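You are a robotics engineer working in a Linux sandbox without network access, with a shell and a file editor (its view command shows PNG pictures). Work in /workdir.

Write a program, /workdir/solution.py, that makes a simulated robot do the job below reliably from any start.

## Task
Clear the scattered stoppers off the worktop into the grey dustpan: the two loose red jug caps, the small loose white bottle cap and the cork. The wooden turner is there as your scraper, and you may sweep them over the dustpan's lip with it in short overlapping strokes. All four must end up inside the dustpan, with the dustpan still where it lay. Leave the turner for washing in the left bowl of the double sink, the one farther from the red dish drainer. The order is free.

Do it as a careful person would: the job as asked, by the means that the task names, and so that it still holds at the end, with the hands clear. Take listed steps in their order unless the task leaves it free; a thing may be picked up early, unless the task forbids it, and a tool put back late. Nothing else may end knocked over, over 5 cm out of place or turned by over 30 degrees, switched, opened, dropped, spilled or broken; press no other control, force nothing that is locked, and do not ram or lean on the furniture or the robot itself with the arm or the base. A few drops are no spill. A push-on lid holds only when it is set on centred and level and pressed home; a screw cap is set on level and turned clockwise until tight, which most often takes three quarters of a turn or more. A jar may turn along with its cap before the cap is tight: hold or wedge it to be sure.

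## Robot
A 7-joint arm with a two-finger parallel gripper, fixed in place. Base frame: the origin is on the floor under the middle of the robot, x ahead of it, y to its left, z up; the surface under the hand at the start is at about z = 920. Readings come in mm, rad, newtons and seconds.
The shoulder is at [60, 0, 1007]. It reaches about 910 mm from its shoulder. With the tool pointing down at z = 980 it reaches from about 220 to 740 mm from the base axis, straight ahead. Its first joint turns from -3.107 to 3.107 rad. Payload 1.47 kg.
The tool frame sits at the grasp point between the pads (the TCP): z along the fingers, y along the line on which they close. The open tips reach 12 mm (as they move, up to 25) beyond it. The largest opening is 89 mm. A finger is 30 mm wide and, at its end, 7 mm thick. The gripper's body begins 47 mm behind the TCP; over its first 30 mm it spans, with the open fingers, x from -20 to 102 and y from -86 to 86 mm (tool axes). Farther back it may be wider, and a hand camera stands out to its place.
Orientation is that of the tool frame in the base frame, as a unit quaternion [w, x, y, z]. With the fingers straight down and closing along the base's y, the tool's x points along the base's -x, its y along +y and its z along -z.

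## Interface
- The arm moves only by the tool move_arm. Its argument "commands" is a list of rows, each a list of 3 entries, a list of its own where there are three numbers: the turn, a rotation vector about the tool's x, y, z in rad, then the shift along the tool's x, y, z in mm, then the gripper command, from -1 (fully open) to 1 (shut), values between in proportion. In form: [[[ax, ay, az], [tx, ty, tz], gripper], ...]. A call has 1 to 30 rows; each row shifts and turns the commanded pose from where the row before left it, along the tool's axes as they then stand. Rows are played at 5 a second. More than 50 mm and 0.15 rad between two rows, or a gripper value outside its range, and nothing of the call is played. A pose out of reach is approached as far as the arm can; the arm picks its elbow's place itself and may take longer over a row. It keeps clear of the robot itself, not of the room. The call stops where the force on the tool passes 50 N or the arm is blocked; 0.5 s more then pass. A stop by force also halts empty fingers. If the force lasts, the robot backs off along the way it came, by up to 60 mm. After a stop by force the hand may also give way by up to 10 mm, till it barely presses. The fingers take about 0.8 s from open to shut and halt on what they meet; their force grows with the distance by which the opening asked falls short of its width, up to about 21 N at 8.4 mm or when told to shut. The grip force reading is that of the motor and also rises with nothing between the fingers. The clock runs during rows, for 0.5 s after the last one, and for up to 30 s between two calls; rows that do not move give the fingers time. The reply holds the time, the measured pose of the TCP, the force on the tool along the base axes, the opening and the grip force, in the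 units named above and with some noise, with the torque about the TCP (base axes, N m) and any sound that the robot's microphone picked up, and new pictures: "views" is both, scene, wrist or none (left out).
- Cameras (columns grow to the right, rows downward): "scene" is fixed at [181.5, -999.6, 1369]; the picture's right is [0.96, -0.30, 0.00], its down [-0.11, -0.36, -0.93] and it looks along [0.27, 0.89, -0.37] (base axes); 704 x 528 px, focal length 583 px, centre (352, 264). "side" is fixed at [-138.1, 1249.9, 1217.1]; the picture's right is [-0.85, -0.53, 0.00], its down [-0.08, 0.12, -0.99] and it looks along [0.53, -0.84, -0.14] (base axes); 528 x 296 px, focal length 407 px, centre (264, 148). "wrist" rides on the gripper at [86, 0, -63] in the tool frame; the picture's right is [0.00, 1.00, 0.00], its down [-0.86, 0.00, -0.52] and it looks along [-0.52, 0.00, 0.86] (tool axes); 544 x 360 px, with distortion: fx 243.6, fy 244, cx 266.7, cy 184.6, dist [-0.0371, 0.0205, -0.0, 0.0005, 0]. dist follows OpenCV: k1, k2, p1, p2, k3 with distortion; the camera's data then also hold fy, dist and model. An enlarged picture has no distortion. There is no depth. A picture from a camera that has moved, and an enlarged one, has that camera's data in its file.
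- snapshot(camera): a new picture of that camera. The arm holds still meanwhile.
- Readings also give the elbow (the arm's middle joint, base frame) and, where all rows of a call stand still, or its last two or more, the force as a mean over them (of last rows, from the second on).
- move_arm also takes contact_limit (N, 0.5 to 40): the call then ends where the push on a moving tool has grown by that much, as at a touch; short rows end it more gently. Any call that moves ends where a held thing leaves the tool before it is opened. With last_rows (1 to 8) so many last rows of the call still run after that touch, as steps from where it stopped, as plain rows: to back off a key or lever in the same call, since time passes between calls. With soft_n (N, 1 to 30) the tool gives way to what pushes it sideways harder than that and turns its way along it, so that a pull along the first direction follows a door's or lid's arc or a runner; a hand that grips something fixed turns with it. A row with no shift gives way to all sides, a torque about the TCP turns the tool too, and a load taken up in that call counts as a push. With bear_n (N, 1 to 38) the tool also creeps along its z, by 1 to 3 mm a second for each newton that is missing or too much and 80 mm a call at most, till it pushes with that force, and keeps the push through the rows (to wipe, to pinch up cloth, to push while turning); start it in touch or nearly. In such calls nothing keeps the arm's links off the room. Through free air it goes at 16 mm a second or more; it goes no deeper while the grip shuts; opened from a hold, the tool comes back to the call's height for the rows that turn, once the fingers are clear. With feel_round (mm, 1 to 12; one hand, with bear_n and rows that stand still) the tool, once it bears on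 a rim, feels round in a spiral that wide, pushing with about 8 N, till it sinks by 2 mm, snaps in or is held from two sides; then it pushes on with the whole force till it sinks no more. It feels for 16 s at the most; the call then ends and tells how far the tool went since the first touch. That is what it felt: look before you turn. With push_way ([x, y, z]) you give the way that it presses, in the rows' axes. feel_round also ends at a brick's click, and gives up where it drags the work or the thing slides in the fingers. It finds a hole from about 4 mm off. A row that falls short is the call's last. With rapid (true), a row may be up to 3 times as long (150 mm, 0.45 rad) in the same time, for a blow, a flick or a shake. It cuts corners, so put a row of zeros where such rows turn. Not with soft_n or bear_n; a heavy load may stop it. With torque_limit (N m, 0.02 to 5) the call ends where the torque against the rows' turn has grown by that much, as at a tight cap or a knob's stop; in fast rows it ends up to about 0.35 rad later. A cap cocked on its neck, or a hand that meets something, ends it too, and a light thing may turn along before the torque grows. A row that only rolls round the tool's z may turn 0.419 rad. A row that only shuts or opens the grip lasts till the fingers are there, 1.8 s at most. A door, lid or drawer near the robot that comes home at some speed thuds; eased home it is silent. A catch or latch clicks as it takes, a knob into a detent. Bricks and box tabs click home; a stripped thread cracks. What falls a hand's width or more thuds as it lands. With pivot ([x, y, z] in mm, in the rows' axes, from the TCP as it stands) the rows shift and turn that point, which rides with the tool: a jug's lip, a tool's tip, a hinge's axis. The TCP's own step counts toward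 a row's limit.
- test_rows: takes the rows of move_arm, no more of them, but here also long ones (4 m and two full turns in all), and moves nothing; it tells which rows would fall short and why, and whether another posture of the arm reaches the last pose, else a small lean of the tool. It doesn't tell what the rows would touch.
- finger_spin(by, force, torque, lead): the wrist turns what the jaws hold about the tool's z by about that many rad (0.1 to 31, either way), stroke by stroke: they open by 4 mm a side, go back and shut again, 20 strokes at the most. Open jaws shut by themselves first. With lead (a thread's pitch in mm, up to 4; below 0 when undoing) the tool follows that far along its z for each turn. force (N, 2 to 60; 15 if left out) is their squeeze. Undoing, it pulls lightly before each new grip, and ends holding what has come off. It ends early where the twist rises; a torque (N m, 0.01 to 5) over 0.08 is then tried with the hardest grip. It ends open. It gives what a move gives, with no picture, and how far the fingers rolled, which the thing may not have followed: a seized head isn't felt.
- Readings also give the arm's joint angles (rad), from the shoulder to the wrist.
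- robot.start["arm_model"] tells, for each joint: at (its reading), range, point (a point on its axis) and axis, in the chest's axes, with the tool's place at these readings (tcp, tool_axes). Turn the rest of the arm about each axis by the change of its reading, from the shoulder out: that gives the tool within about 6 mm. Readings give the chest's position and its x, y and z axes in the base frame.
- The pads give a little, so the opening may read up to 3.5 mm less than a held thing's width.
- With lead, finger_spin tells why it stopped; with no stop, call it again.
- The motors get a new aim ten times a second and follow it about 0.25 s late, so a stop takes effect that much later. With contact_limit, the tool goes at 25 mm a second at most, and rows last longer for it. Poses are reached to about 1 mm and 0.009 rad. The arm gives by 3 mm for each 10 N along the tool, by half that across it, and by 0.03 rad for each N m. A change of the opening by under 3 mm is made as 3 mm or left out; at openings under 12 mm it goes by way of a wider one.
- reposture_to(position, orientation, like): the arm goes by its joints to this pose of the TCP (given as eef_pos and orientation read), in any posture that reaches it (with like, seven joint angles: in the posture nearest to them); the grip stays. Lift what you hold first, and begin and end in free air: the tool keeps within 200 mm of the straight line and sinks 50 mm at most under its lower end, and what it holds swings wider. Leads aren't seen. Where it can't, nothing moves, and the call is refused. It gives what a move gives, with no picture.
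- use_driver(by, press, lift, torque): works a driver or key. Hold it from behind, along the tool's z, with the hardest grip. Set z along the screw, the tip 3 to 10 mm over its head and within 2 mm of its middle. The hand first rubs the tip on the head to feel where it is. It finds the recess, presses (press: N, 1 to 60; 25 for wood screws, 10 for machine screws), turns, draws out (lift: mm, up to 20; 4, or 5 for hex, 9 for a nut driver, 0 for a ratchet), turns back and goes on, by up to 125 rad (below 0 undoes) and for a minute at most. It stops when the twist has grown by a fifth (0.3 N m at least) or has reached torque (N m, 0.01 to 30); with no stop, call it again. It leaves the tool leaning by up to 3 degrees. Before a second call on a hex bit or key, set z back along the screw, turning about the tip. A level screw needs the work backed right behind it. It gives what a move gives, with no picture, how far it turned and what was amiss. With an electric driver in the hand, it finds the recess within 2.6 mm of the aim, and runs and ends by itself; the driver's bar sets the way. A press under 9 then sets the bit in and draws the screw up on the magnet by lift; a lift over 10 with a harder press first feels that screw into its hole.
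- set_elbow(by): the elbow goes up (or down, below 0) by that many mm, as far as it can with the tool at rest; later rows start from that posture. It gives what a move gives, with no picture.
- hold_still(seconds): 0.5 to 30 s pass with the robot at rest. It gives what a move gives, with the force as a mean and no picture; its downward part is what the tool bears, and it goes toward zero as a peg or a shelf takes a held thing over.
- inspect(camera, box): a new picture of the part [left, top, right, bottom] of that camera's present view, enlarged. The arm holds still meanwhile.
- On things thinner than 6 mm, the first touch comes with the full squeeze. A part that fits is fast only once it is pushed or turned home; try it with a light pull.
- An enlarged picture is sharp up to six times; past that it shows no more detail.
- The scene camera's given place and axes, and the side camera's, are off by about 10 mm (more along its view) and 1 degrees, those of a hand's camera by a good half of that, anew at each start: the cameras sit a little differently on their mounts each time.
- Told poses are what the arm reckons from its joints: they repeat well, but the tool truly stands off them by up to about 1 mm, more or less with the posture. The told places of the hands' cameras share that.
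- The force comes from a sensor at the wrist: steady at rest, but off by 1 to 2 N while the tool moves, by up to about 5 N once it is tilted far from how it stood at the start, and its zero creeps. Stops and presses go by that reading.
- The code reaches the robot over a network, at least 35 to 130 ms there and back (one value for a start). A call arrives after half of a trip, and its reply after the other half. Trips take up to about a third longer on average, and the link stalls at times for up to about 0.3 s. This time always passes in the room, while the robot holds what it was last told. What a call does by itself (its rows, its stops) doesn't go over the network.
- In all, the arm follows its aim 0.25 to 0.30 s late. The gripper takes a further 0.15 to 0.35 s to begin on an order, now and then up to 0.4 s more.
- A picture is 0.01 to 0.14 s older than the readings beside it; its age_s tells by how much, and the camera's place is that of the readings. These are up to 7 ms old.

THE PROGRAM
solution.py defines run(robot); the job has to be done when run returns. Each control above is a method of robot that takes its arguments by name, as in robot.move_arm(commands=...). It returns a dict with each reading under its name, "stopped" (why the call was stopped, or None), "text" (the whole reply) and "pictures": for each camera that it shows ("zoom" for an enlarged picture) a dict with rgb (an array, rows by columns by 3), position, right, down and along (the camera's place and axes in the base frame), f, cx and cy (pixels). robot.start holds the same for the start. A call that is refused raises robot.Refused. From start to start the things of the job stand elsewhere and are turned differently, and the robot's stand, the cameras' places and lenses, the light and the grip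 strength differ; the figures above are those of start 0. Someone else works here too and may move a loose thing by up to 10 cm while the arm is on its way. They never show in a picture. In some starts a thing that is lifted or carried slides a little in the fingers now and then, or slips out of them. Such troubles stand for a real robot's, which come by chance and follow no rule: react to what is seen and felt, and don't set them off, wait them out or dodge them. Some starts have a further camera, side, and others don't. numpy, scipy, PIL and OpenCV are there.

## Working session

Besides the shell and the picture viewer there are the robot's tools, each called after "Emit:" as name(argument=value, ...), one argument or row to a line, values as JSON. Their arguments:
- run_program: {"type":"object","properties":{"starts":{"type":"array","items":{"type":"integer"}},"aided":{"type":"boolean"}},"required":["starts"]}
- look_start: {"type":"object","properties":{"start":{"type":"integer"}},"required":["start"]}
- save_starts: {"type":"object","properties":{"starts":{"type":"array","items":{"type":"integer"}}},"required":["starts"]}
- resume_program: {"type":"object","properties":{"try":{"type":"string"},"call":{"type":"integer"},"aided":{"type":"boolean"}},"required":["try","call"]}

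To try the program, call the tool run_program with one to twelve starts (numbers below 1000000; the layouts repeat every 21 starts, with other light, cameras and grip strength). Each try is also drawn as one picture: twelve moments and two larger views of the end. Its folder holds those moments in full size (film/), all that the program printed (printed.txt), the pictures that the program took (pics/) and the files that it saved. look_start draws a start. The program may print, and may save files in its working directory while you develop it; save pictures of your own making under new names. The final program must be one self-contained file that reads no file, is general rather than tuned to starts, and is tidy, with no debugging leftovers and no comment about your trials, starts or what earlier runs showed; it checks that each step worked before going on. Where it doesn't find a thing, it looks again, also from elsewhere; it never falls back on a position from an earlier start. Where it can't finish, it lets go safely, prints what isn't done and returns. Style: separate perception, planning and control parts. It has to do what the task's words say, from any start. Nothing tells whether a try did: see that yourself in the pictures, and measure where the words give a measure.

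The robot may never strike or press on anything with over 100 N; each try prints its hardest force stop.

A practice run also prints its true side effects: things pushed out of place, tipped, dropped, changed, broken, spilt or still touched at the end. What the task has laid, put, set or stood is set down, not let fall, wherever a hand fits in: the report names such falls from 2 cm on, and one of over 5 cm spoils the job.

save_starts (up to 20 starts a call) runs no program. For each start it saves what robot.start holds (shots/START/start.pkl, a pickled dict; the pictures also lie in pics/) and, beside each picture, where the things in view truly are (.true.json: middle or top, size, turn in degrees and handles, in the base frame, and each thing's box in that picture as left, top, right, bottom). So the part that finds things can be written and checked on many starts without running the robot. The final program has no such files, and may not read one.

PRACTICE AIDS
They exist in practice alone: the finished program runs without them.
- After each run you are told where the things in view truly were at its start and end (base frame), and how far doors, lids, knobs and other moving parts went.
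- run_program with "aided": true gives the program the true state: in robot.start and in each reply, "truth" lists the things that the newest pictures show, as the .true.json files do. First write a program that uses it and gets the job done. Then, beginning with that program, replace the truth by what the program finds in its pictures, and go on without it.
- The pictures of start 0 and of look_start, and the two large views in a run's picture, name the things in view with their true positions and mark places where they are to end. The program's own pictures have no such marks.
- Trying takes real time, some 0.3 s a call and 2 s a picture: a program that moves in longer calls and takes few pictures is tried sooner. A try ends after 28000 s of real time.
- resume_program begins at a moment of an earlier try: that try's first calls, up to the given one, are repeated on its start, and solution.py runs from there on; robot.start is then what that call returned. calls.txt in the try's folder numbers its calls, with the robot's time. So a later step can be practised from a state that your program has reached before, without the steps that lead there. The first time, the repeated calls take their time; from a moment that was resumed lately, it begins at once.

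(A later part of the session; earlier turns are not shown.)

View /workdir/v/a.png

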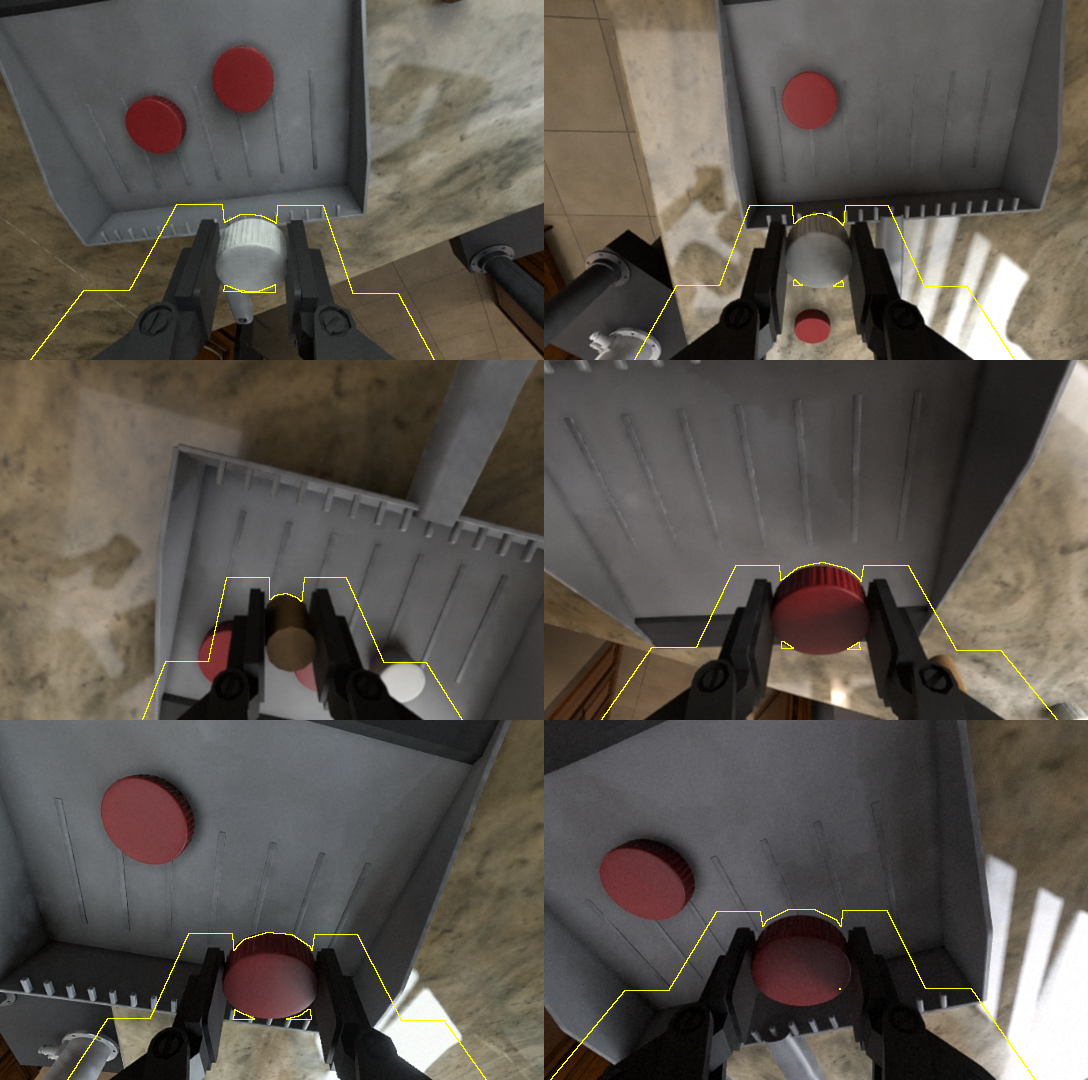

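```bash
cd /workdir && wc -l src/*.py && cat src/a_shapes.py src/b_perception.py
```

```text
  207 src/a_shapes.py
  389 src/b_perception.py
  326 src/c_planning.py
  304 src/d_control.py
 1226 total
"""Clear the stoppers into the dustpan and leave the turner in the left sink bowl.

The dustpan may face any way, so each stopper is lifted and set down inside it.
Lengths are in mm and angles in rad.
"""
from dataclasses import dataclass, replace
from functools import cached_property
from itertools import combinations, islice, product
from typing import Callable

import cv2
import numpy as np
from scipy import ndimage, optimize
from scipy.spatial import cKDTree
from scipy.spatial.transform import Rotation


class Setback(Exception):
    """A step did not work out and has to be thought over again."""


# ----------------------------------------------------------------------------
# Shapes of the hand and of the things
# ----------------------------------------------------------------------------

TOP = 920.0             # height of the worktop
WORKSPACE = (-300.0, -950.0), (1100.0, 1050.0)
BACK_STRIP = 545.0      # from the front edge to the things that stand along the wall
TALL = 300.0            # taken as the height of whatever else stands on the worktop
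WIDE_OPEN = 88.8

# Colour channels: weights on (lightness, red over green, green over blue).
DARK = (-1.0, 0.0, 0.0)
RED = (0.0, 1.0, -1.0)
TAN = (0.0, 1.0, 1.0)
WHITE = (1.0, 0.0, -1.0)
BLUE = (0.0, -1.0, -1.0)
WOOD = (-0.5, 2.0, -1.0)


def tip_depth(opening, lean=0.0):
    """How far the fingers' lowest corner lies under the TCP; they swing on 55 mm links."""
    length = np.sqrt(55.0 ** 2 - (opening / 2 - 9.0) ** 2) - 29.8
    return length * np.cos(lean) + 15.0 * np.sin(lean)


def hand_boxes(opening):
    """The hand as boxes [box, (low, high), xyz] in tool axes, fingers first."""
    gap, tip = opening / 2, tip_depth(opening)
    links = min(86.0, gap + 50)
    return np.array([
        [(-16, gap, -45), (16, gap + 14, tip)],
        [(-16, -gap - 14, -45), (16, -gap, tip)],
        [(-16, -gap - 28, tip - 70), (16, gap + 28, tip - 44)],
        [(-16, -links, -95), (16, links, tip - 62)],
        [(-27, -52, -90), (27, 52, -47)],
        [(-38, -52, -150), (38, 52, -90)],
        [(-56, -18, -127), (-30, 18, -80)],
        [(30, -18, -125), (110, 18, -47)],
        [(-40, -40, -300), (40, 40, -150)],
    ], float)


def wrapped(angle):
    return (angle + np.pi) % (2 * np.pi) - np.pi


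def direction(angle):
    return np.array([np.cos(angle), np.sin(angle), 0.0])


def corners(box):
    return np.array(list(product(*box.T)))


def spaced(a, b, step):
    """Points from a to b, at most step apart, both ends included."""
    a, b = np.array(a, float), np.array(b, float)
    return np.linspace(a, b, int(np.ceil(np.linalg.norm(b - a) / step)) + 1)


def edge(points, colour, contrast, foot=None, step=10.0):
    """Samples of a line of (x, y, z) points that has the thing on its left.

    A sample is: top point, foot point, outward normal, colour weights.  The
    foot is the height at which the outline shows when its wall faces the camera.
    """
    samples = []
        line = spaced(a, b, step)
        normal = np.array([b[1] - a[1], a[0] - b[0], 0.0])
        normal /= np.linalg.norm(normal)
        for top in (line[1:] + line[:-1]) / 2:
            low = top if foot is None else (top[0], top[1], foot)
            samples.append([top, low, normal, np.divide(colour, contrast)])
    return np.array(samples)


def round_edge(top_radius, foot_radius, height, foot, colour, contrast):
    normals = [direction(angle) for angle in np.arange(24) * np.pi / 12]
    return np.array([[n * top_radius + (0, 0, height), n * foot_radius + (0, 0, foot),
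                      n, np.divide(colour, contrast)] for n in normals])


def rounded_box(half_x, half_y, radius):
    """Closed counter-clockwise outline that starts in the middle of its -y side."""
    points = [(0.0, -half_y, 0.0)]
    for quarter, (sx, sy) in enumerate([(1, -1), (1, 1), (-1, 1), (-1, -1)]):
        for a in (quarter - 1 + np.linspace(0, 1, 6)) * np.pi / 2:
            points.append((sx * (half_x - radius) + radius * np.cos(a),
                           sy * (half_y - radius) + radius * np.sin(a), 0.0))
    return np.array(points + points[:1])


def wall(points, bottom=0.0, step=8.0):
    """Points that cover the upright wall under a line of (x, y, z) points."""
    return np.vstack([spaced(top, (top[0], top[1], bottom), 1.5 * step)
                      for a, b in zip(points, points[1:]) for top in spaced(a, b, step)])


@dataclass(eq=False)
class Shape:
    name: str
    outline: np.ndarray     # edge samples to fit in the pictures
    level: float            # height at which the outline is sought
    min_score: float
    solid: np.ndarray       # surface points to keep clear of
    width: float = 0.0      # between the fingers
    tint: Callable = lambda light, red, yellow: True
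    is_round: bool = False
    blur: float = 3.0       # how far an edge may lie off the outline


def disc(name, radius, height, outline, level, min_score, tint):
    ring = [(radius * np.cos(a), radius * np.sin(a), height) for a in np.arange(13) * np.pi / 6]
    return Shape(name, outline, level, min_score, wall(ring), 2 * radius, tint, True, 2.0)


RED_CAP = disc("red cap", 22.3, 14, round_edge(22, 22, 14, 0, RED, 25), 9, 0.55,
               lambda light, red, yellow: red > 25 and yellow < 0.4 * red)
WHITE_CAP = disc("white cap", 16, 16, round_edge(15.5, 15.5, 16, 16, WHITE, 18), 16, 0.72,
                 lambda light, red, yellow: light > 460 and abs(red) < 9 and abs(yellow) < 11)
CORK = disc("cork", 12, 30, round_edge(9.7, 12, 30, 0, TAN, 18), 15, 0.5,
            lambda light, red, yellow: light > 375 and yellow > 20 and 0.35 < red / yellow < 1)
STOPPERS = {RED_CAP: 2, WHITE_CAP: 1, CORK: 1}
PLUG = disc("sink plug", 35, 20, round_edge(35, 35, 5, 0, DARK, 40), 5, 0.6,
            lambda light, red, yellow: light < 450)

# The turner's x runs from its handle to its blade.
TURNER_RIM = [(x, y, 6) for x, y in [(-148, -9.5), (51, -7), (90, -34), (146, -34), (146, 34),
                                     (90, 34), (51, 7), (-148, 9.5), (-148, -9.5)]]
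TURNER = Shape("turner", edge(TURNER_RIM, WOOD, 25, foot=0), 5, 0.55, wall(TURNER_RIM), 20.0)
TO_MOVE = {**STOPPERS, TURNER: 1}

# The dustpan's x runs from its handle to its dark lip.
PAN_RIM = [(158, 122, 4), (5, 122, 52), (-47, 122, 49), (-47, -122, 49), (5, -122, 52),
           (158, -122, 4)]
PAN_HANDLE = [(-47, 11, 52), (-171, 10, 58), (-171, -10, 58), (-47, -11, 52)]
PAN_LIP = [(124, -120, 3), (170, -120, 1), (170, 120, 1), (124, 120, 3), (124, -120, 3)]
PAN_FLOOR = (-44.0, 124.0, 119.0)   # back, front, half width
DUSTPAN = Shape(
    "dustpan",
    np.vstack([edge(PAN_LIP, DARK, 35), edge(PAN_RIM, BLUE, 15, foot=0, step=16),
               edge(PAN_HANDLE, BLUE, 15, step=16)]),
    2, 0.5,
    np.vstack([wall(PAN_RIM), wall(np.add(PAN_HANDLE, (0, 0, 6)), bottom=40),
               spaced((-35, -118, 49), (-35, 118, 49), 8)]),
    tint=lambda light, red, yellow: light < 535 and abs(red) < 10 and -14 < yellow < 9)

# The left bowl's x runs from the worktop's front edge to the wall, and the
# other bowl lies on its -y side.
BOWL_FLOOR = TOP - 215.0
BRIDGE = (-125.0, 116.0)    # middle of a turner that lies across the bowl's front corner
BOWL_RIM = rounded_box(192, 184, 85)
SINK_RIM = np.vstack([[(192, -480, 0)], BOWL_RIM[7:19], [(-192, -480, 0)]]) + (0, 7, -30)
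TAP = [(265, -209, 190), (80, -63, 190), (104, -33, 190), (289, -179, 190)]
BOWL = Shape(
    "left sink bowl", edge(SINK_RIM, BLUE, 10, foot=0, step=16), -15, 0.45,
    np.vstack([wall(rounded_box(175, 165, 75) - (0, 0, 20), bottom=BOWL_FLOOR - TOP, step=12),
               wall(TAP, bottom=85, step=12)]),
    blur=8.0)


@dataclass(eq=False)
class Thing:
    shape: Shape
    xy: np.ndarray
    yaw: float = 0.0
    z: float = TOP          # of its underside
    score: float = 1.0      # how sure the sighting is

    def axes(self):
        c, s = np.cos(self.yaw), np.sin(self.yaw)
        return np.array([[c, -s, 0.0], [s, c, 0.0], [0.0, 0.0, 1.0]])

    def world(self, points):
        return np.asarray(points, float) @ self.axes().T + (*self.xy, self.z)

    def local(self, xy):
        return (np.asarray(xy, float) - self.xy) @ self.axes()[:2, :2]

    def solid(self):
        return self.world(self.shape.solid)


def distance(a, b):
    return float(np.linalg.norm(a.xy - b.xy))


# ----------------------------------------------------------------------------
# Perception
# ----------------------------------------------------------------------------

def tool_frame(reading):
    w, x, y, z = reading["orientation"]
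    return np.array(reading["eef_pos"], float), Rotation.from_quat([x, y, z, w]).as_matrix()


class View:
    """A picture of the hand camera, with its geometry and colour channels."""

    def __init__(self, picture, reading, mount, load=None):
        self.rgb = np.ascontiguousarray(picture["rgb"])
        self.told_place = np.array(picture["position"], float)
        self.told_axes = Rotation.from_matrix(np.column_stack(
            [picture["right"], picture["down"], picture["along"]])).as_matrix()
        self.lens = np.array([[picture["f"], 0, picture["cx"]],
                              [0, picture.get("fy", picture["f"]), picture["cy"]], [0, 0, 1.0]])
        self.dist = np.array(picture.get("dist", np.zeros(5)), float)
        tcp, axes = tool_frame(reading)
        parts = [corners(box + [[-3], [3]]) for box in hand_boxes(reading["gripper_width"])[:3]]
        self.in_front = [part @ axes.T + tcp for part in parts + ([] if load is None else [load])]
        red, green, blue = cv2.split(100 * np.log(self.rgb.astype(np.float32) + 12))
        self.colour = cv2.merge([(red + green + blue) / 3, red - green, green - blue])
        self.remount(mount)
        self.mask_hand()

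    def remount(self, mount):
        """Correct the told pose by a turn (0:3) and a shift (3:6) in camera axes."""
        self.axes = self.told_axes @ Rotation.from_rotvec(mount[:3]).as_matrix()
        self.place = self.told_place + self.told_axes @ mount[3:]

    def mask_hand(self):
        self.unhidden = np.full(self.rgb.shape[:2], 255, np.uint8)
        for part in self.in_front:
            cv2.fillConvexPoly(self.unhidden, cv2.convexHull(self.pixels(part).astype(np.int32)), 0)

    def pixels(self, points):
        local = (points - self.place) @ self.axes
        x, y = (np.clip(local[..., i] / np.maximum(local[..., 2], 1.0), -3, 3) for i in (0, 1))
        k1, k2, p1, p2, k3 = self.dist
        r2 = x * x + y * y
        gain = 1 + r2 * (k1 + r2 * (k2 + r2 * k3))
        u = x * gain + 2 * p1 * x * y + p2 * (r2 + 2 * x * x)
        v = y * gain + 2 * p2 * x * y + p1 * (r2 + 2 * y * y)
        return np.stack([self.lens[0, 0] * u + self.lens[0, 2],
                         self.lens[1, 1] * v + self.lens[1, 2]], -1).astype(np.float32)

    def rays(self, pixels):
        flat = cv2.undistortPoints(np.reshape(pixels, (-1, 1, 2)), self.lens, self.dist)
        return np.c_[flat.reshape(-1, 2), np.ones(len(flat))]

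    def cast(self, rays, z):
        """Where rays in camera axes meet a level plane."""
        way = rays @ self.axes.T
        return self.place[:2] + way[:, :2] * ((z - self.place[2]) / way[:, 2:])

    def sample(self, points):
        """Colours at a 2-D array of points, and which of them are in sight."""
        pixels = self.pixels(points)
        return (cv2.remap(self.colour, pixels, None, cv2.INTER_LINEAR),
                cv2.remap(self.unhidden, pixels, None, cv2.INTER_LINEAR) == 255)


def match_worktop(views):
    """Rays to the same specks of the worktop: (view, rays, view, rays) for each pair."""
    sift, matcher = cv2.SIFT_create(1200, contrastThreshold=0.015), cv2.BFMatcher()
    found = []
    for view in views:
        keys, marks = sift.detectAndCompute(cv2.cvtColor(view.rgb, cv2.COLOR_RGB2GRAY), view.unhidden)
        if len(keys) >= 30:
            rays = view.rays([key.pt for key in keys])
            found.append((view, rays, marks, view.cast(rays, TOP).astype(np.float32)))
    pairs = []
    for (view_a, rays_a, marks_a, xy_a), (view_b, rays_b, marks_b, xy_b) in combinations(found, 2):
        near = np.hypot(*(xy_a[:, None, i] - xy_b[None, :, i] for i in (0, 1))) < 35
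        best_two = matcher.knnMatch(marks_a, marks_b, 2, mask=near.astype(np.uint8))
        good = [m[0] for m in best_two if len(m) == 2 and m[0].distance < min(0.7 * m[1].distance, 250)]
        if len(good) < 12:
            continue
        a, b = np.array([(m.queryIdx, m.trainIdx) for m in good]).T
        agree = cv2.estimateAffine2D(xy_a[a], xy_b[b], ransacReprojThreshold=1.5)[1].ravel() > 0
        if agree.sum() >= 12:
            some = np.flatnonzero(agree)[::1 + agree.sum() // 60]
            pairs.append((view_a, rays_a[a[some]], view_b, rays_b[b[some]]))
    return pairs


def calibrate(views):
    """Find how the camera sits on its mount, so that the views agree on the worktop."""
    pairs = match_worktop(views)
    usual = np.array([0.01, 0.01, 0.01, 5.0, 5.0, 5.0])

    def misfit(mount):
        for view in views:
            view.remount(mount)
        return np.concatenate([mount / usual] + [(a.cast(rays_a, TOP) - b.cast(rays_b, TOP)).ravel()
                                                 for a, rays_a, b, rays_b in pairs])

    mount = optimize.least_squares(misfit, np.zeros(6), loss="soft_l1", x_scale=usual).x
    for view in views:
        view.remount(mount)
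        view.mask_hand()
    return mount


class Grid:
    """A level raster; columns run along x and rows along y."""

    def __init__(self, low, high, step):
        self.low, self.step = np.array(low, float), step
        self.xy = np.dstack(np.meshgrid(*(np.arange(a, b, step) for a, b in zip(low, high))))

    def look(self, view, z):
        return view.sample(np.dstack([self.xy, np.full(self.xy.shape[:2], z)]))

    def under(self, points):
        cells = np.round((points[:, :2] - self.low) / self.step).astype(np.int32)
        return cv2.fillConvexPoly(np.zeros(self.xy.shape[:2], np.uint8), cv2.convexHull(cells), 1) > 0

    def grown(self, mask, by):
        size = 2 * int(round(abs(by) / self.step)) + 1
        change = cv2.dilate if by > 0 else cv2.erode
        return change(mask.astype(np.uint8), cv2.getStructuringElement(cv2.MORPH_ELLIPSE, (size, size))) > 0

    def patches(self, mask, radius):
        """The parts of the mask that have room for a disc."""
        return self.grown(self.grown(mask, -radius), radius)


def outline_score(thing, views, share=0.75):
    """Mean contrast (-1 to 1) across the thing's outline; less if under that share of it shows."""
    top, foot, normal, colour = thing.shape.outline.transpose(1, 0, 2)
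    top, foot, normal = thing.world(top), thing.world(foot), normal @ thing.axes().T
    offsets = thing.shape.blur * np.array([0.6, 1.3, 2.4, -0.6, -1.3, -2.4])[:, None, None]
    total, seen = 0.0, 0
    for view in views:
        facing = ((view.place - top) * normal).sum(1, keepdims=True) > 0
        values, ok = view.sample(np.where(facing, foot, top) + offsets * normal)
        ok = ok.all(0)
        if ok.mean() > 0.25:
            values = (values * colour).sum(2)[:, ok]
            total += np.tanh(values[3:] - values[:3]).mean(0).sum()
            seen += ok.sum()
    return total / max(seen, share * len(top))


def refine(thing, views, share=0.75):
    """The thing, moved to where its outline fits the views best."""
    reach = np.abs(thing.shape.outline[:, 0]).max()
    count = 2 if thing.shape.is_round else 3
    views = [view for view in views if outline_score(thing, [view]) != 0]

    def moved(by):
        return replace(thing, xy=thing.xy + by[:2], yaw=thing.yaw + by[2:].sum() / reach)

    fit = optimize.minimize(
        lambda by: -outline_score(moved(by), views, share), np.zeros(count), method="Nelder-Mead",
        options={"initial_simplex": 2 * thing.shape.blur * np.eye(count + 1, count, -1),
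                 "xatol": 0.3, "fatol": 0.01})
    return replace(moved(fit.x), score=-fit.fun)


def edge_field(colour, blur, views, grid, z):
    """The mean over the views of the colour's slope along x and y, levelled off at 1."""
    total, seen = 0.0, 0.0
    for view in views:
        values, ok = grid.look(view, z)
        ok = grid.grown(ok, -2 * blur)
        smooth = cv2.GaussianBlur(values @ colour.astype(np.float32), (0, 0), blur / grid.step)
        slope = np.array(np.gradient(smooth, grid.step / (3 * blur)))[::-1]
        total, seen = total + ok * slope / np.sqrt(1 + (slope ** 2).sum(0)), seen + ok
    return (total / np.maximum(seen, 1)).astype(np.float32)


def edge_votes(shape, views, grid, z):
    """For each cell, how well a flat outline there fits the colour edges, and at which yaw."""
    parts = [(shape.outline[(shape.outline[:, 3] == colour).all(1)],
              edge_field(colour, shape.blur, views, grid, z))
             for colour in np.unique(shape.outline[:, 3], axis=0)]
    half = int(np.linalg.norm(shape.outline[:, 0, :2], axis=1).max() / grid.step) + 2
    best, best_yaw = np.full(grid.xy.shape[:2], -np.inf), np.zeros(grid.xy.shape[:2])
    for yaw in np.radians(np.arange(-180, 180, 4)):
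        axes, votes = Thing(shape, np.zeros(2), yaw).axes(), 0.0
        for outline, field in parts:
            columns, rows = np.round(outline[:, 0] @ axes.T / grid.step + half).astype(int).T[:2]
            for slope, inward in zip(field, -(outline[:, 2] @ axes.T).T):
                kernel = np.zeros((2 * half + 1, 2 * half + 1), np.float32)
                np.add.at(kernel, (rows, columns), inward)
                votes = votes + cv2.filter2D(slope, -1, kernel, borderType=cv2.BORDER_CONSTANT)
        best_yaw[votes > best] = yaw
        best = np.maximum(best, votes)
    return best, best_yaw


def spot_votes(shape, views, grid, z):
    """For each cell, how much a spot of the shape's size and colour stands out there."""
    radius = shape.width / 2 / grid.step
    ring = np.round((1.3 * radius + 4 / grid.step) * shape.outline[::3, 2, :2]).astype(int)
    total, seen = 0.0, 0.0
    for view in views:
        values, ok = grid.look(view, z)
        ok = grid.grown(ok, -shape.width / 2)
        spot = cv2.GaussianBlur(values @ shape.outline[0, 3].astype(np.float32), (0, 0), 0.35 * radius)
        around = np.sort([np.roll(spot, shift, (0, 1)) for shift in ring], axis=0)[-2]
        total, seen = total + ok * np.tanh(np.maximum(spot - around, 0) / 2), seen + ok
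    return total / np.maximum(seen, 1.0), np.zeros(grid.xy.shape[:2])


def has_own_colour(thing, views):
    """Whether the middle of the thing has the tint of its kind in a view that shows it."""
    middle = thing.world(thing.shape.outline[:, 0] * (0.4, 0.4, 0.0) + (0, 0, thing.shape.level))[None]
    return any(ok.mean() > 0.5 and thing.shape.tint(*np.median(values[ok], axis=0))
               for values, ok in (view.sample(middle) for view in views))


def find(shape, views, area, allowed, z=TOP):
    """Things of that shape which the views show in the area (two corners), the best first."""
    grid = Grid(*area, min(6.0, 1.3 * shape.blur))
    votes, yaws = (spot_votes if shape.is_round else edge_votes)(shape, views, grid, z + shape.level)
    peaks = (votes == ndimage.maximum_filter(votes, int(24 / grid.step))) & (votes > 0.2 * votes.max())
    order = np.argsort(-votes[peaks])
    guesses = (Thing(shape, xy, yaw, z) for xy, yaw in zip(grid.xy[peaks][order], yaws[peaks][order]))
    likely = (guess for guess in guesses if allowed(guess) and has_own_colour(guess, views))
    fits = (refine(guess, views) for guess in islice(likely, 8))
    return distinct(sorted((fit for fit in fits if fit.score >= shape.min_score), key=lambda fit: -fit.score))


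def distinct(things):
    """The things, less those that overlap an earlier one."""
    kept = []
    for thing in things:
        if all(distance(thing, other) > (20 if thing.shape.is_round else 200) for other in kept):
            kept.append(thing)
    return kept


def find_front(views, bowl):
    """The bowl's x of the worktop's front edge, where it gets dark toward the robot."""
    x, y = np.meshgrid(np.arange(bowl.local((0, 0))[0] + 100, -200, 2.0), np.arange(-300, 900, 10.0))
    points = bowl.world(np.dstack([x, y, np.zeros_like(x)]))
    rise = 0.0
    for view in views:
        values, ok = view.sample(points)
        step = np.tanh((values[:, 4:, 0] - values[:, :-4, 0]) / 50)
        rise = rise + (step * (ok[:, 4:] & ok[:, :-4])).sum(0)
    return x[0, 2 + np.argmax(rise)]


def off_colour(views, grid, worktop):
    """Cells of the worktop whose hue is not the stone's, in the mean over the views."""
    total, seen = np.zeros(worktop.shape), np.zeros(worktop.shape)
    for view in views:
        values, ok = grid.look(view, TOP)
        ok = grid.grown(ok, -8) & worktop
        if ok.sum() > 300:
            hue = cv2.GaussianBlur(values[..., 2] - 1.6 * values[..., 1], (0, 0), 1.0)
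            total, seen = total + ok * np.clip(hue - np.median(hue[ok]), -40, 40), seen + ok
    hue = total / np.maximum(seen, 1)
    return grid.patches(hue > 13, 12) | grid.patches(hue < -16, 45)


def in_plain_view(thing, view):
    steep = np.linalg.norm(view.place[:2] - thing.xy) < 0.6 * (view.place[2] - thing.z)
    return steep and view.sample(thing.world(thing.shape.solid * (1.4, 1.4, 1.0))[None])[1].all()


class Scene:
    """Where the things are.  For each shape all sightings are kept, the surest first."""

    def __init__(self):
        self.bowl, self.front = None, 0.0
        self.sightings = {shape: [] for shape in (DUSTPAN, *TO_MOVE, PLUG)}
        self.clutter = np.zeros((0, 3))

    @property
    def pan(self):
        return next(iter(self.sightings[DUSTPAN]), None)

    def note(self, shape, things):
        merged = distinct(things + self.sightings[shape])
        self.sightings[shape] = sorted(merged, key=lambda thing: -thing.score)

    def forget(self, thing):
        self.sightings[thing.shape] = [other for other in self.sightings[thing.shape] if other is not thing]

    def depth(self, xy):
        return self.bowl.local(xy)[..., 0] - self.front

    def over_sink(self, xy):
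        x, y = np.moveaxis(self.bowl.local(xy), -1, 0)
        return (np.abs(x) < 188) & (-600 < y) & (y < 182)

    def on_worktop(self, thing):
        ends = thing.world([(-135, 0, 0), (135, 0, 0)])[:, :2]
        spans = thing.shape is TURNER and not self.over_sink(ends).any()
        return -15 < self.depth(thing.xy) < BACK_STRIP + 15 and (spans or not self.over_sink(thing.xy))

    def across_corner(self, turner):
        """The turner as it would lie across the bowl's corner, turned as little as may be."""
        turn = wrapped(2 * (self.bowl.yaw + np.pi / 4 - turner.yaw)) / 2
        return Thing(TURNER, self.bowl.world((*BRIDGE, 0))[:2], turner.yaw + turn)

    def needs_shift(self, thing):
        """Whether it is the turner, lying where the fingers can't get down past its handle."""
        goal = self.across_corner(thing)
        return thing.shape is TURNER and (distance(thing, goal) > 10 or abs(thing.yaw - goal.yaw) > 0.12)

    def in_bowl(self, thing):
        return thing.z == BOWL_FLOOR and np.all(np.abs(self.bowl.local(thing.xy)) < 160)

    def in_pan(self, thing):
        (x, y), (back, front, side) = self.pan.local(thing.xy), PAN_FLOOR
        return back < x < front - thing.shape.width / 2 and abs(y) < side

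    def is_cleared(self, thing):
        return self.in_bowl(thing) if thing.shape is TURNER else self.pan is not None and self.in_pan(thing)

    def things(self):
        return [thing for shape, count in TO_MOVE.items() for thing in self.sightings[shape][:count]]

    def waiting(self):
        """The things that are still to be moved and have a known place to go to."""
        return [thing for thing in self.things()
                if not self.is_cleared(thing) and (thing.shape is TURNER or self.pan is not None)]

    def undone(self):
        """The shape of each thing that is not known to be where it belongs."""
        cleared = [thing.shape for thing in self.things() if self.is_cleared(thing)]
        return [shape for shape, count in TO_MOVE.items() for _ in range(count - cleared.count(shape))]

    def obstacles(self, but=None):
        things = [thing for known in self.sightings.values() for thing in known if thing is not but]
        return np.vstack([self.clutter] + [thing.solid() for thing in [self.bowl, *things] if thing])

    def survey(self, views):
        """Take in views of the whole worktop."""
        if self.bowl is None:
            bowls = find(BOWL, views, WORKSPACE, lambda bowl: bowl.local((0, 0))[0] < -250)
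            if not bowls:
                raise Setback("the sink was not seen")
            self.bowl, self.front = bowls[0], find_front(views, bowls[0])
        for shape in (DUSTPAN, *TO_MOVE):
            found = find(shape, views, WORKSPACE, self.on_worktop)
            if found and not shape.is_round:
                found, self.sightings[shape] = found[:1], []
            self.note(shape, found)
        overhead = sorted(views, key=lambda view: np.linalg.norm(view.place[:2] - self.bowl.xy))[:2]
        for shape in (TURNER, PLUG):
            self.note(shape, find(shape, overhead, (self.bowl.xy - 350, self.bowl.xy + 350),
                                  self.in_bowl, BOWL_FLOOR)[:1])
        self.map_clutter(views)

    def map_clutter(self, views):
        """Fence off the strip along the wall and whatever else stands on the worktop."""
        grid = Grid(*WORKSPACE, 4.0)
        depth, taken = self.depth(grid.xy), np.zeros(grid.xy.shape[:2], bool)
        for thing in self.things() + self.sightings[DUSTPAN][:1]:
            taken |= grid.under(thing.solid())
        standing = off_colour(views, grid, (depth > 25) & (depth < BACK_STRIP + 100) & ~self.over_sink(grid.xy))
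        blocked = grid.grown(standing & ~taken, 22) | (depth > BACK_STRIP) & ~grid.grown(taken, 30)
        fence = grid.xy[blocked & ~grid.grown(blocked, -4)]
        fence = fence[np.unique(np.round(fence / 14), axis=0, return_index=True)[1]]
        self.clutter = np.array([(x, y, z) for x, y in fence for z in np.arange(TOP, TOP + TALL + 1, 20)])

    def review(self, view, subject):
        """Take in a close view of the subject and the stoppers by it; gives the subject as now seen."""
        area = subject.xy - 240, subject.xy + 240
        twins = [thing for thing in self.sightings[subject.shape] if thing is not subject]
        self.forget(subject)
        if not subject.shape.is_round:
            seen = [refine(subject, [view], share=0.3)]
            if seen[0].score < subject.shape.min_score:
                seen = find(subject.shape, [view], (subject.xy - 320, subject.xy + 320),
                            lambda thing: distance(thing, subject) < 160, subject.z)[:1]
            self.note(subject.shape, seen)
        for shape in STOPPERS if subject.z == TOP else ():
            for thing in self.sightings[shape]:
                if distance(thing, subject) < 130 and in_plain_view(thing, view):
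                    self.forget(thing)
            found = find(shape, [view], area, self.on_worktop)
            self.note(shape, [thing for thing in found if thing.score > shape.min_score + 0.1])
        seen = [thing for thing in self.sightings[subject.shape] if all(distance(thing, twin) > 20 for twin in twins)]
        if not seen:
            raise Setback(f"the {subject.shape.name} is not where it was expected")
        return min(seen, key=lambda thing: distance(thing, subject))
```

```bash
cd /workdir && cat src/c_planning.py
```

```text
# ----------------------------------------------------------------------------
# Planning
# ----------------------------------------------------------------------------

AMPLE = 16.0            # leeway that is worth no further search
LEAST = 3.0             # leeway below which a thing is not taken or put
WAY_MARGIN = 28.0       # room wanted on the way between two places
LOOK_HEIGHT = 105.0
CARRY_HEIGHT = 40.0
NEAR_HEIGHT = 34.0      # from here down the hand feels for a touch
LAST_STRETCH = 12.0     # the last part of a descent, which is upright and slow
TIP_GAP = 0.5           # between the shut fingertips and what the held thing lay on
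SKIM = 1.5              # how far the turner is raised to be slid along
DEEP_GRIP = 12.5        # how far the fingertips reach under the turner for the way down
TAKE_SPARE = 26.0       # by this the jaws are wider than a thing that they go round
RELEASE_SPARE = 14.0
MAST = (-106.0, 155.0)  # the post on the robot's stand
PAN_SLOTS = np.array([(16, -57), (16, 57), (64, -38), (64, 38)])


@dataclass(eq=False)
class Pose:
    """The fingers close along a level line and lean forward, toward the heading."""
    at: np.ndarray
    heading: float
    lean: float

    @cached_property
    def axes(self):
        return Rotation.from_euler("ZYX", [self.heading, -self.lean, np.pi]).as_matrix()

    def raised(self, by):
        return replace(self, at=self.at + (0, 0, by))

    def backed(self, by):
        return replace(self, at=self.at - by * self.axes[:, 2])


def pose_of(at, axes):
    return Pose(at, np.arctan2(axes[0, 1], -axes[1, 1]), np.arctan2(axes[2, 0], -axes[2, 2]))


class Arm:
    """The arm's geometry.  Its third joint is kept at zero, so the elbow stays on top."""
    FREE = [0, 1, 3, 4, 5, 6]

    def __init__(self, start):
        model = start["arm_model"]
        chest, turn = np.array(start["chest position"]), np.array(start["chest axes"])
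        self.zero, self.limits = np.array(model["at"]), np.array(model["range"]) + (0.1, -0.1)
        self.limits[1, 0] = -0.75       # keeps the upper arm from leaning far back
        self.points, self.tcp = model["point"] @ turn + chest, model["tcp"] @ turn + chest
        self.ways = model["axis"] @ turn
        self.ways /= np.linalg.norm(self.ways, axis=1, keepdims=True)
        self.tool = Rotation.from_matrix((model["tool_axes"] @ turn).T).as_matrix()
        self.shoulder, elbow, wrist = self.points[[1, 3, 5]]
        self.length = np.linalg.norm(elbow - self.shoulder) + np.linalg.norm(wrist - elbow)
        offset = (self.tcp - wrist) @ self.tool
        self.wrist_back, self.wrist_aside = offset[2], np.hypot(*offset[:2])

    def forward(self, joints):
        """The TCP, the tool's axes, and a point and the axis of each joint."""
        turn, shift, points, ways = np.eye(3), np.zeros(3), [], []
        steps = Rotation.from_rotvec(self.ways * (joints - self.zero)[:, None]).as_matrix()
        for step, point, way in zip(steps, self.points, self.ways):
            points.append(turn @ point + shift)
            ways.append(turn @ way)
            turn, shift = turn @ step, shift + turn @ (point - step @ point)
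        return turn @ self.tcp + shift, turn @ self.tool, np.array(points), np.array(ways)

    @staticmethod
    def links(points):
        """The middle line of the arm, from the points of its joints."""
        return np.linspace(points[[1, 3, 5]], points[[3, 5, 6]], 8).reshape(-1, 3)

    def solve(self, pose):
        """Joint angles for the pose, or None."""
        bearing = self.bearing(pose.at)
        aside = wrapped(bearing - pose.heading)
        joints = np.array([bearing, 0.2, 0, 1.4, 0, 1.2 - pose.lean * np.cos(aside), aside])
        for _ in range(40):
            at, axes, points, ways = self.forward(joints)
            error = np.r_[(pose.at - at) / 300, Rotation.from_matrix(pose.axes @ axes.T).as_rotvec()]
            if np.abs(error).max() < 1e-3:
                within = np.all((self.limits[:, 0] < joints) & (joints < self.limits[:, 1]))
                off_mast = np.linalg.norm(self.links(points)[:, :2] - MAST, axis=1).min() > 138
                return joints if within and off_mast else None
            slope = np.vstack([np.cross(ways, at - points).T / 300, ways.T])[:, self.FREE]
            step = slope.T @ np.linalg.solve(slope @ slope.T + 1e-3 * np.eye(6), error)
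            joints[self.FREE] += step * min(1.0, 0.4 / np.abs(step).max())
        return None

    def slack(self, pose):
        """How much farther the arm could stretch at the pose."""
        x, y, z = (pose.at - self.shoulder) @ pose.axes
        return self.length - np.hypot(np.hypot(x, y) - self.wrist_aside, z - self.wrist_back)

    def bearing(self, point):
        return np.arctan2(point[1] - self.shoulder[1], point[0] - self.shoulder[0])

    def around(self, bearing, radius, height):
        """A point by its place round the shoulder and its height over the worktop."""
        return np.array([*self.shoulder[:2], TOP + height]) + radius * direction(bearing)

    def drawn_in(self, pose, radius, height):
        """The pose, brought within that radius and up to that height."""
        radius = min(radius, np.linalg.norm(pose.at[:2] - self.shoulder[:2]))
        return replace(pose, at=self.around(self.bearing(pose.at), radius, max(height, pose.at[2] - TOP)))

    def high_pose(self, bearing, radius=480.0, lean=30.0):
        return Pose(self.around(bearing, radius, TALL + 60), bearing, np.radians(lean))


def survey_poses(arm, count, start):
    """High poses on an arc over the worktop, from its nearer end; they differ with the count."""
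    bearings = np.radians(np.linspace(-69, 96, 11) - (0, 8, 4, 12)[count % 4])
    stands = [(500, 45), (440, 22)] if count % 2 == 0 else [(520, 42), (470, 30)]
    poses = [arm.high_pose(bearing, *stands[(index + count // 2) % 2]) for index, bearing in enumerate(bearings)]
    return poses if arm.bearing(start.at) < bearings.mean() else poses[::-1]


@dataclass(eq=False)
class Hold:
    """How the hand sits on a thing."""
    lean: float
    turn: float         # the hand's heading less the thing's yaw
    along: float = 0.0  # where on the thing's x it is pinched
    depth: float = 0.0  # of the fingertips under the thing, where it lies over a hollow

    def pose(self, thing):
        heading, depth = thing.yaw + self.turn, self.depth if thing.z == TOP else 0.0
        at = thing.world((self.along, 0, tip_depth(thing.shape.width, self.lean) + TIP_GAP - depth))
        return Pose(at - 10 * np.sin(self.lean) * direction(heading), heading, self.lean)

    def under(self, pose, shape):
        """The held thing, as if it lay on the worktop under the hand."""
        thing = Thing(shape, np.zeros(2), pose.heading - self.turn)
        return replace(thing, xy=(pose.at - self.pose(thing).at)[:2])

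    def load(self, thing):
        """The thing's surface in tool axes."""
        pose = self.pose(thing)
        return (thing.solid() - pose.at) @ pose.axes


@dataclass(eq=False)
class Approach:
    """The way down to where a thing lies or is to lie."""
    thing: Thing
    hold: Hold
    hover: Pose
    above: Pose
    end: Pose
    leeway: float = -np.inf

    def free_part(self, start):
        """The way through free air, from the hover or, into the bowl, straight off its rim."""
        if self.thing.z == TOP:
            return [self.above.backed(NEAR_HEIGHT - LAST_STRETCH)]
        off_rim = start.raised(10.0)
        return [off_rim, self.end.raised(off_rim.at[2] - self.end.at[2]), self.end.raised(NEAR_HEIGHT)]


@dataclass(eq=False)
class Shift:
    """The way on which the turner is slid to the bowl's corner."""
    poses: list
    leeway: float


class Planner:
    """Plans for the scene as it stands, apart from the thing in hand."""

    def __init__(self, arm, scene, thing=None, whim=0.0):
        self.arm, self.scene, self.whim = arm, scene, whim
        self.points = scene.obstacles(but=thing)
        self.tree = cKDTree(self.points)

    def clearance(self, at, axes, opening, load=None):
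        local = (self.points[self.tree.query_ball_point(at - 130 * axes[:, 2], 215)] - at) @ axes
        boxes = hand_boxes(opening)
        outside = np.maximum(boxes[:, :1] - local, local - boxes[:, 1:]).clip(0)
        gap = np.linalg.norm(outside, axis=2).min(initial=WAY_MARGIN)
        if load is not None:
            gap = min(gap, self.tree.query(load @ axes.T + at, distance_upper_bound=WAY_MARGIN)[0].min())
        return gap

    def approach(self, thing, hold, height):
        """Its hover is that far back from the worktop, or as far as the arm reaches."""
        end = hold.pose(thing)
        above = end.raised(TOP - thing.z + LAST_STRETCH)
        hovers = [above.backed(back) for back in np.arange(height, CARRY_HEIGHT - 11, -15)]
        hover = next((pose for pose in hovers if self.arm.slack(pose) > AMPLE), hovers[-1])
        return Approach(thing, hold, hover, above, end)

    def leeway(self, approach, spare, loaded):
        """The least of the room round the hand and the arm's spare reach, along the approach."""
        thing, hover, above, end = approach.thing, approach.hover, approach.above, approach.end
        least = min(self.arm.slack(hover), self.arm.slack(end))
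        opening, load = thing.shape.width + spare, approach.hold.load(thing) if loaded else None
        for at, width in [(end.at, opening), (above.at, opening), ((above.at + hover.at) / 2, opening),
                          (hover.at, WIDE_OPEN)]:
            if least > 0:
                least = min(least, self.clearance(at, end.axes, width, load))
        return least

    def best(self, options, height, spare, loaded):
        """The approach with the most leeway for its cost, of the (cost, thing, hold) options."""
        chosen, merit = None, -np.inf
        jittered = [(cost + np.random.uniform(0, self.whim), *rest) for cost, *rest in options]
        for cost, thing, hold in sorted(jittered, key=lambda option: option[0]):
            if AMPLE - cost <= merit:
                break
            approach = self.approach(thing, hold, height)
            approach.leeway = min(AMPLE, self.leeway(approach, spare, loaded))
            if (approach.leeway >= LEAST and approach.leeway - cost > merit
                    and all(self.arm.solve(pose) is not None for pose in (approach.hover, approach.end))):
                chosen, merit = approach, approach.leeway - cost
        return chosen

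    def holds(self, thing):
        """Groups of (cost, thing, hold), the plainest first; a group's holds suit the same places."""
        ahead = self.arm.bearing(thing.xy) - thing.yaw
        if thing.shape.is_round:
            return [[(2 * abs(aside), thing, Hold(lean, ahead + aside)) for aside in np.radians(range(-105, 106, 15))]
                    for lean in np.radians([0, 10, 20, 25, 30, 35, 40])]
        turns = (0, np.pi) if np.cos(ahead) > 0 else (np.pi, 0)
        alongs, depth = ((28, 0, -40), 0.0) if self.scene.needs_shift(thing) else ((28,), DEEP_GRIP)
        return [[(0.0, thing, Hold(lean, turn, along, depth))]
                for along, lean, turn in product(alongs, np.radians([0, 15, 30]), turns)]

    def pan_spots(self, thing):
        """Free spots on the pan's floor as (cost, xy); those that leave room for the rest cost least."""
        others = [other for other in self.scene.things() if other.shape.is_round and other is not thing]
        for spot in product(range(-8, 77, 12), range(-76, 77, 19)):
            xy = self.scene.pan.world((*spot, 0))[:2]
            if all(np.linalg.norm(xy - other.xy) > (thing.shape.width + other.shape.width) / 2 + 6 for other in others):
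                yield 0.15 * np.linalg.norm(PAN_SLOTS - spot, axis=1).min() + 0.02 * spot[0], xy

    def places(self, thing, hold):
        """Where the held thing may be left, as (cost, thing, hold)."""
        if thing.shape.is_round:
            return [(cost + 1.5 * abs(aside), Thing(thing.shape, xy, self.arm.bearing(xy) + aside - hold.turn), hold)
                    for (cost, xy), aside in product(self.pan_spots(thing), np.radians(range(-80, 81, 20)))]
        return [(0.03 * np.hypot(x, y) + 4 * abs(turn),
                 Thing(TURNER, self.scene.bowl.world((x, y, 0))[:2], thing.yaw + turn, BOWL_FLOOR), hold)
                for x, y in product(range(-60, 41, 20), repeat=2) for turn in np.radians(range(-90, 91, 15))]

    def put(self, thing, hold):
        height = LOOK_HEIGHT if thing.shape.is_round else CARRY_HEIGHT + 5
        return self.best(self.places(thing, hold), height, RELEASE_SPARE, loaded=True)

    def leeway_along(self, poses, opening, load):
        """The least room and spare reach on straight lines through the poses."""
        joints = [self.arm.solve(pose) for pose in poses]
        if any(angles is None for angles in joints) or np.abs(np.diff(joints, axis=0)).max() > 2.5:
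            return -np.inf
        between = [Pose(a.at + share * (b.at - a.at), a.heading + share * (b.heading - a.heading), a.lean)
                   for a, b in zip(poses, poses[1:]) for share in np.linspace(0, 1, 12)]
        return min(min(self.arm.slack(pose), self.clearance(pose.at, pose.axes, opening, load)) for pose in between)

    def shift(self, turner, hold):
        """A way to the corner on which the turner can't tip into the bowl; it is raised only if it must be."""
        goal, left = self.scene.across_corner(turner), self.scene.bowl.axes()[:2, 1]
        dock, chosen = replace(goal, xy=goal.xy + 100 * left), Shift([], LEAST)
        for height, aside, share in product((SKIM, 75.0), (0, 60, 120), (0.5, 0.0, 1.0)):
            via = Thing(TURNER, (turner.xy + dock.xy) / 2 + aside * left, turner.yaw + share * (goal.yaw - turner.yaw))
            stops = [(turner, height), (via, height), (dock, height), (dock, SKIM), (goal, SKIM), (goal, 0.0)]
            poses = [hold.pose(thing).raised(by) for thing, by in stops]
            leeway = min(AMPLE, self.leeway_along(poses, TURNER.width, hold.load(turner)))
            if leeway > chosen.leeway + (6 if chosen.poses else 0):
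                chosen = Shift(poses, leeway)
            if chosen.leeway > AMPLE - 6:
                break
        return chosen if chosen.poses else None

    def take(self, thing):
        """How to take the thing, such that it can also be left level where it goes next."""
        chosen, most = None, -np.inf
        onward = self.shift if self.scene.needs_shift(thing) else self.put
        for holds in self.holds(thing):
            take = self.best(holds, LOOK_HEIGHT, TAKE_SPARE, loaded=False)
            then = take and take.leeway > most + 1 and onward(thing, take.hold)
            if then and min(take.leeway, then.leeway) > most + 1:
                chosen, most = take, min(take.leeway, then.leeway)
            if most > AMPLE - 4:
                break
        return chosen

    def overlook(self, thing):
        """A pose from which the hand camera has the thing and its surroundings in view."""
        poses = [Pose(np.array([*thing.xy, TOP]), self.arm.bearing(thing.xy), lean).backed(back)
                 for back, lean in product((210, 160, 260), np.radians([30, 40, 20, 10, 0]))]
        return next((pose for pose in poses if self.arm.slack(pose) > 8 and self.arm.solve(pose) is not None
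                     and self.clearance(pose.at, pose.axes, WIDE_OPEN) > AMPLE), None)

    def risk(self, start, goal, opening, load):
        """The cost of a straight move in joint space: lack of room, and a long fall under a load."""
        total = 0.0
        for joints in np.linspace(start, goal, 2 + int(np.abs(goal - start).max() / 0.03))[1:]:
            at, axes, points, _ = self.arm.forward(joints)
            gap = min(self.clearance(at, axes, opening, load), at[2] - 35 - TOP,
                      self.tree.query(self.arm.links(points), distance_upper_bound=100)[0].min() - 60)
            total += max(WAY_MARGIN - gap, 0) ** 3
            if load is not None:
                total += 4 * max(60 - self.scene.depth(at[:2]), 0) + 0.2 * (at[2] - TOP)
        return total

    def route(self, joints, goal, opening, load):
        """Joint angles to pass through to the goal: straight if there is room, else higher or closer in."""
        start, last = pose_of(*self.arm.forward(joints)[:2]), self.arm.solve(goal)
        if last is None:
            raise Setback("a pose is out of reach")
        detours = [[self.arm.solve(self.arm.drawn_in(pose, radius, height)) for pose in (start, goal)]
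                   for height, radius in product((75, 120, 180, TALL + 60), (900, 600, 520, 440))]
        chosen, least = None, np.inf
        for index, detour in enumerate([[]] + [d for d in detours if all(via is not None for via in d)]):
            way, cost = [joints, *detour, last], 150.0 * index
            if cost >= least:
                break
            cost += sum(self.risk(a, b, opening, load) for a, b in zip(way, way[1:]))
            if cost < least:
                chosen, least = way[1:], cost
        return chosen
```

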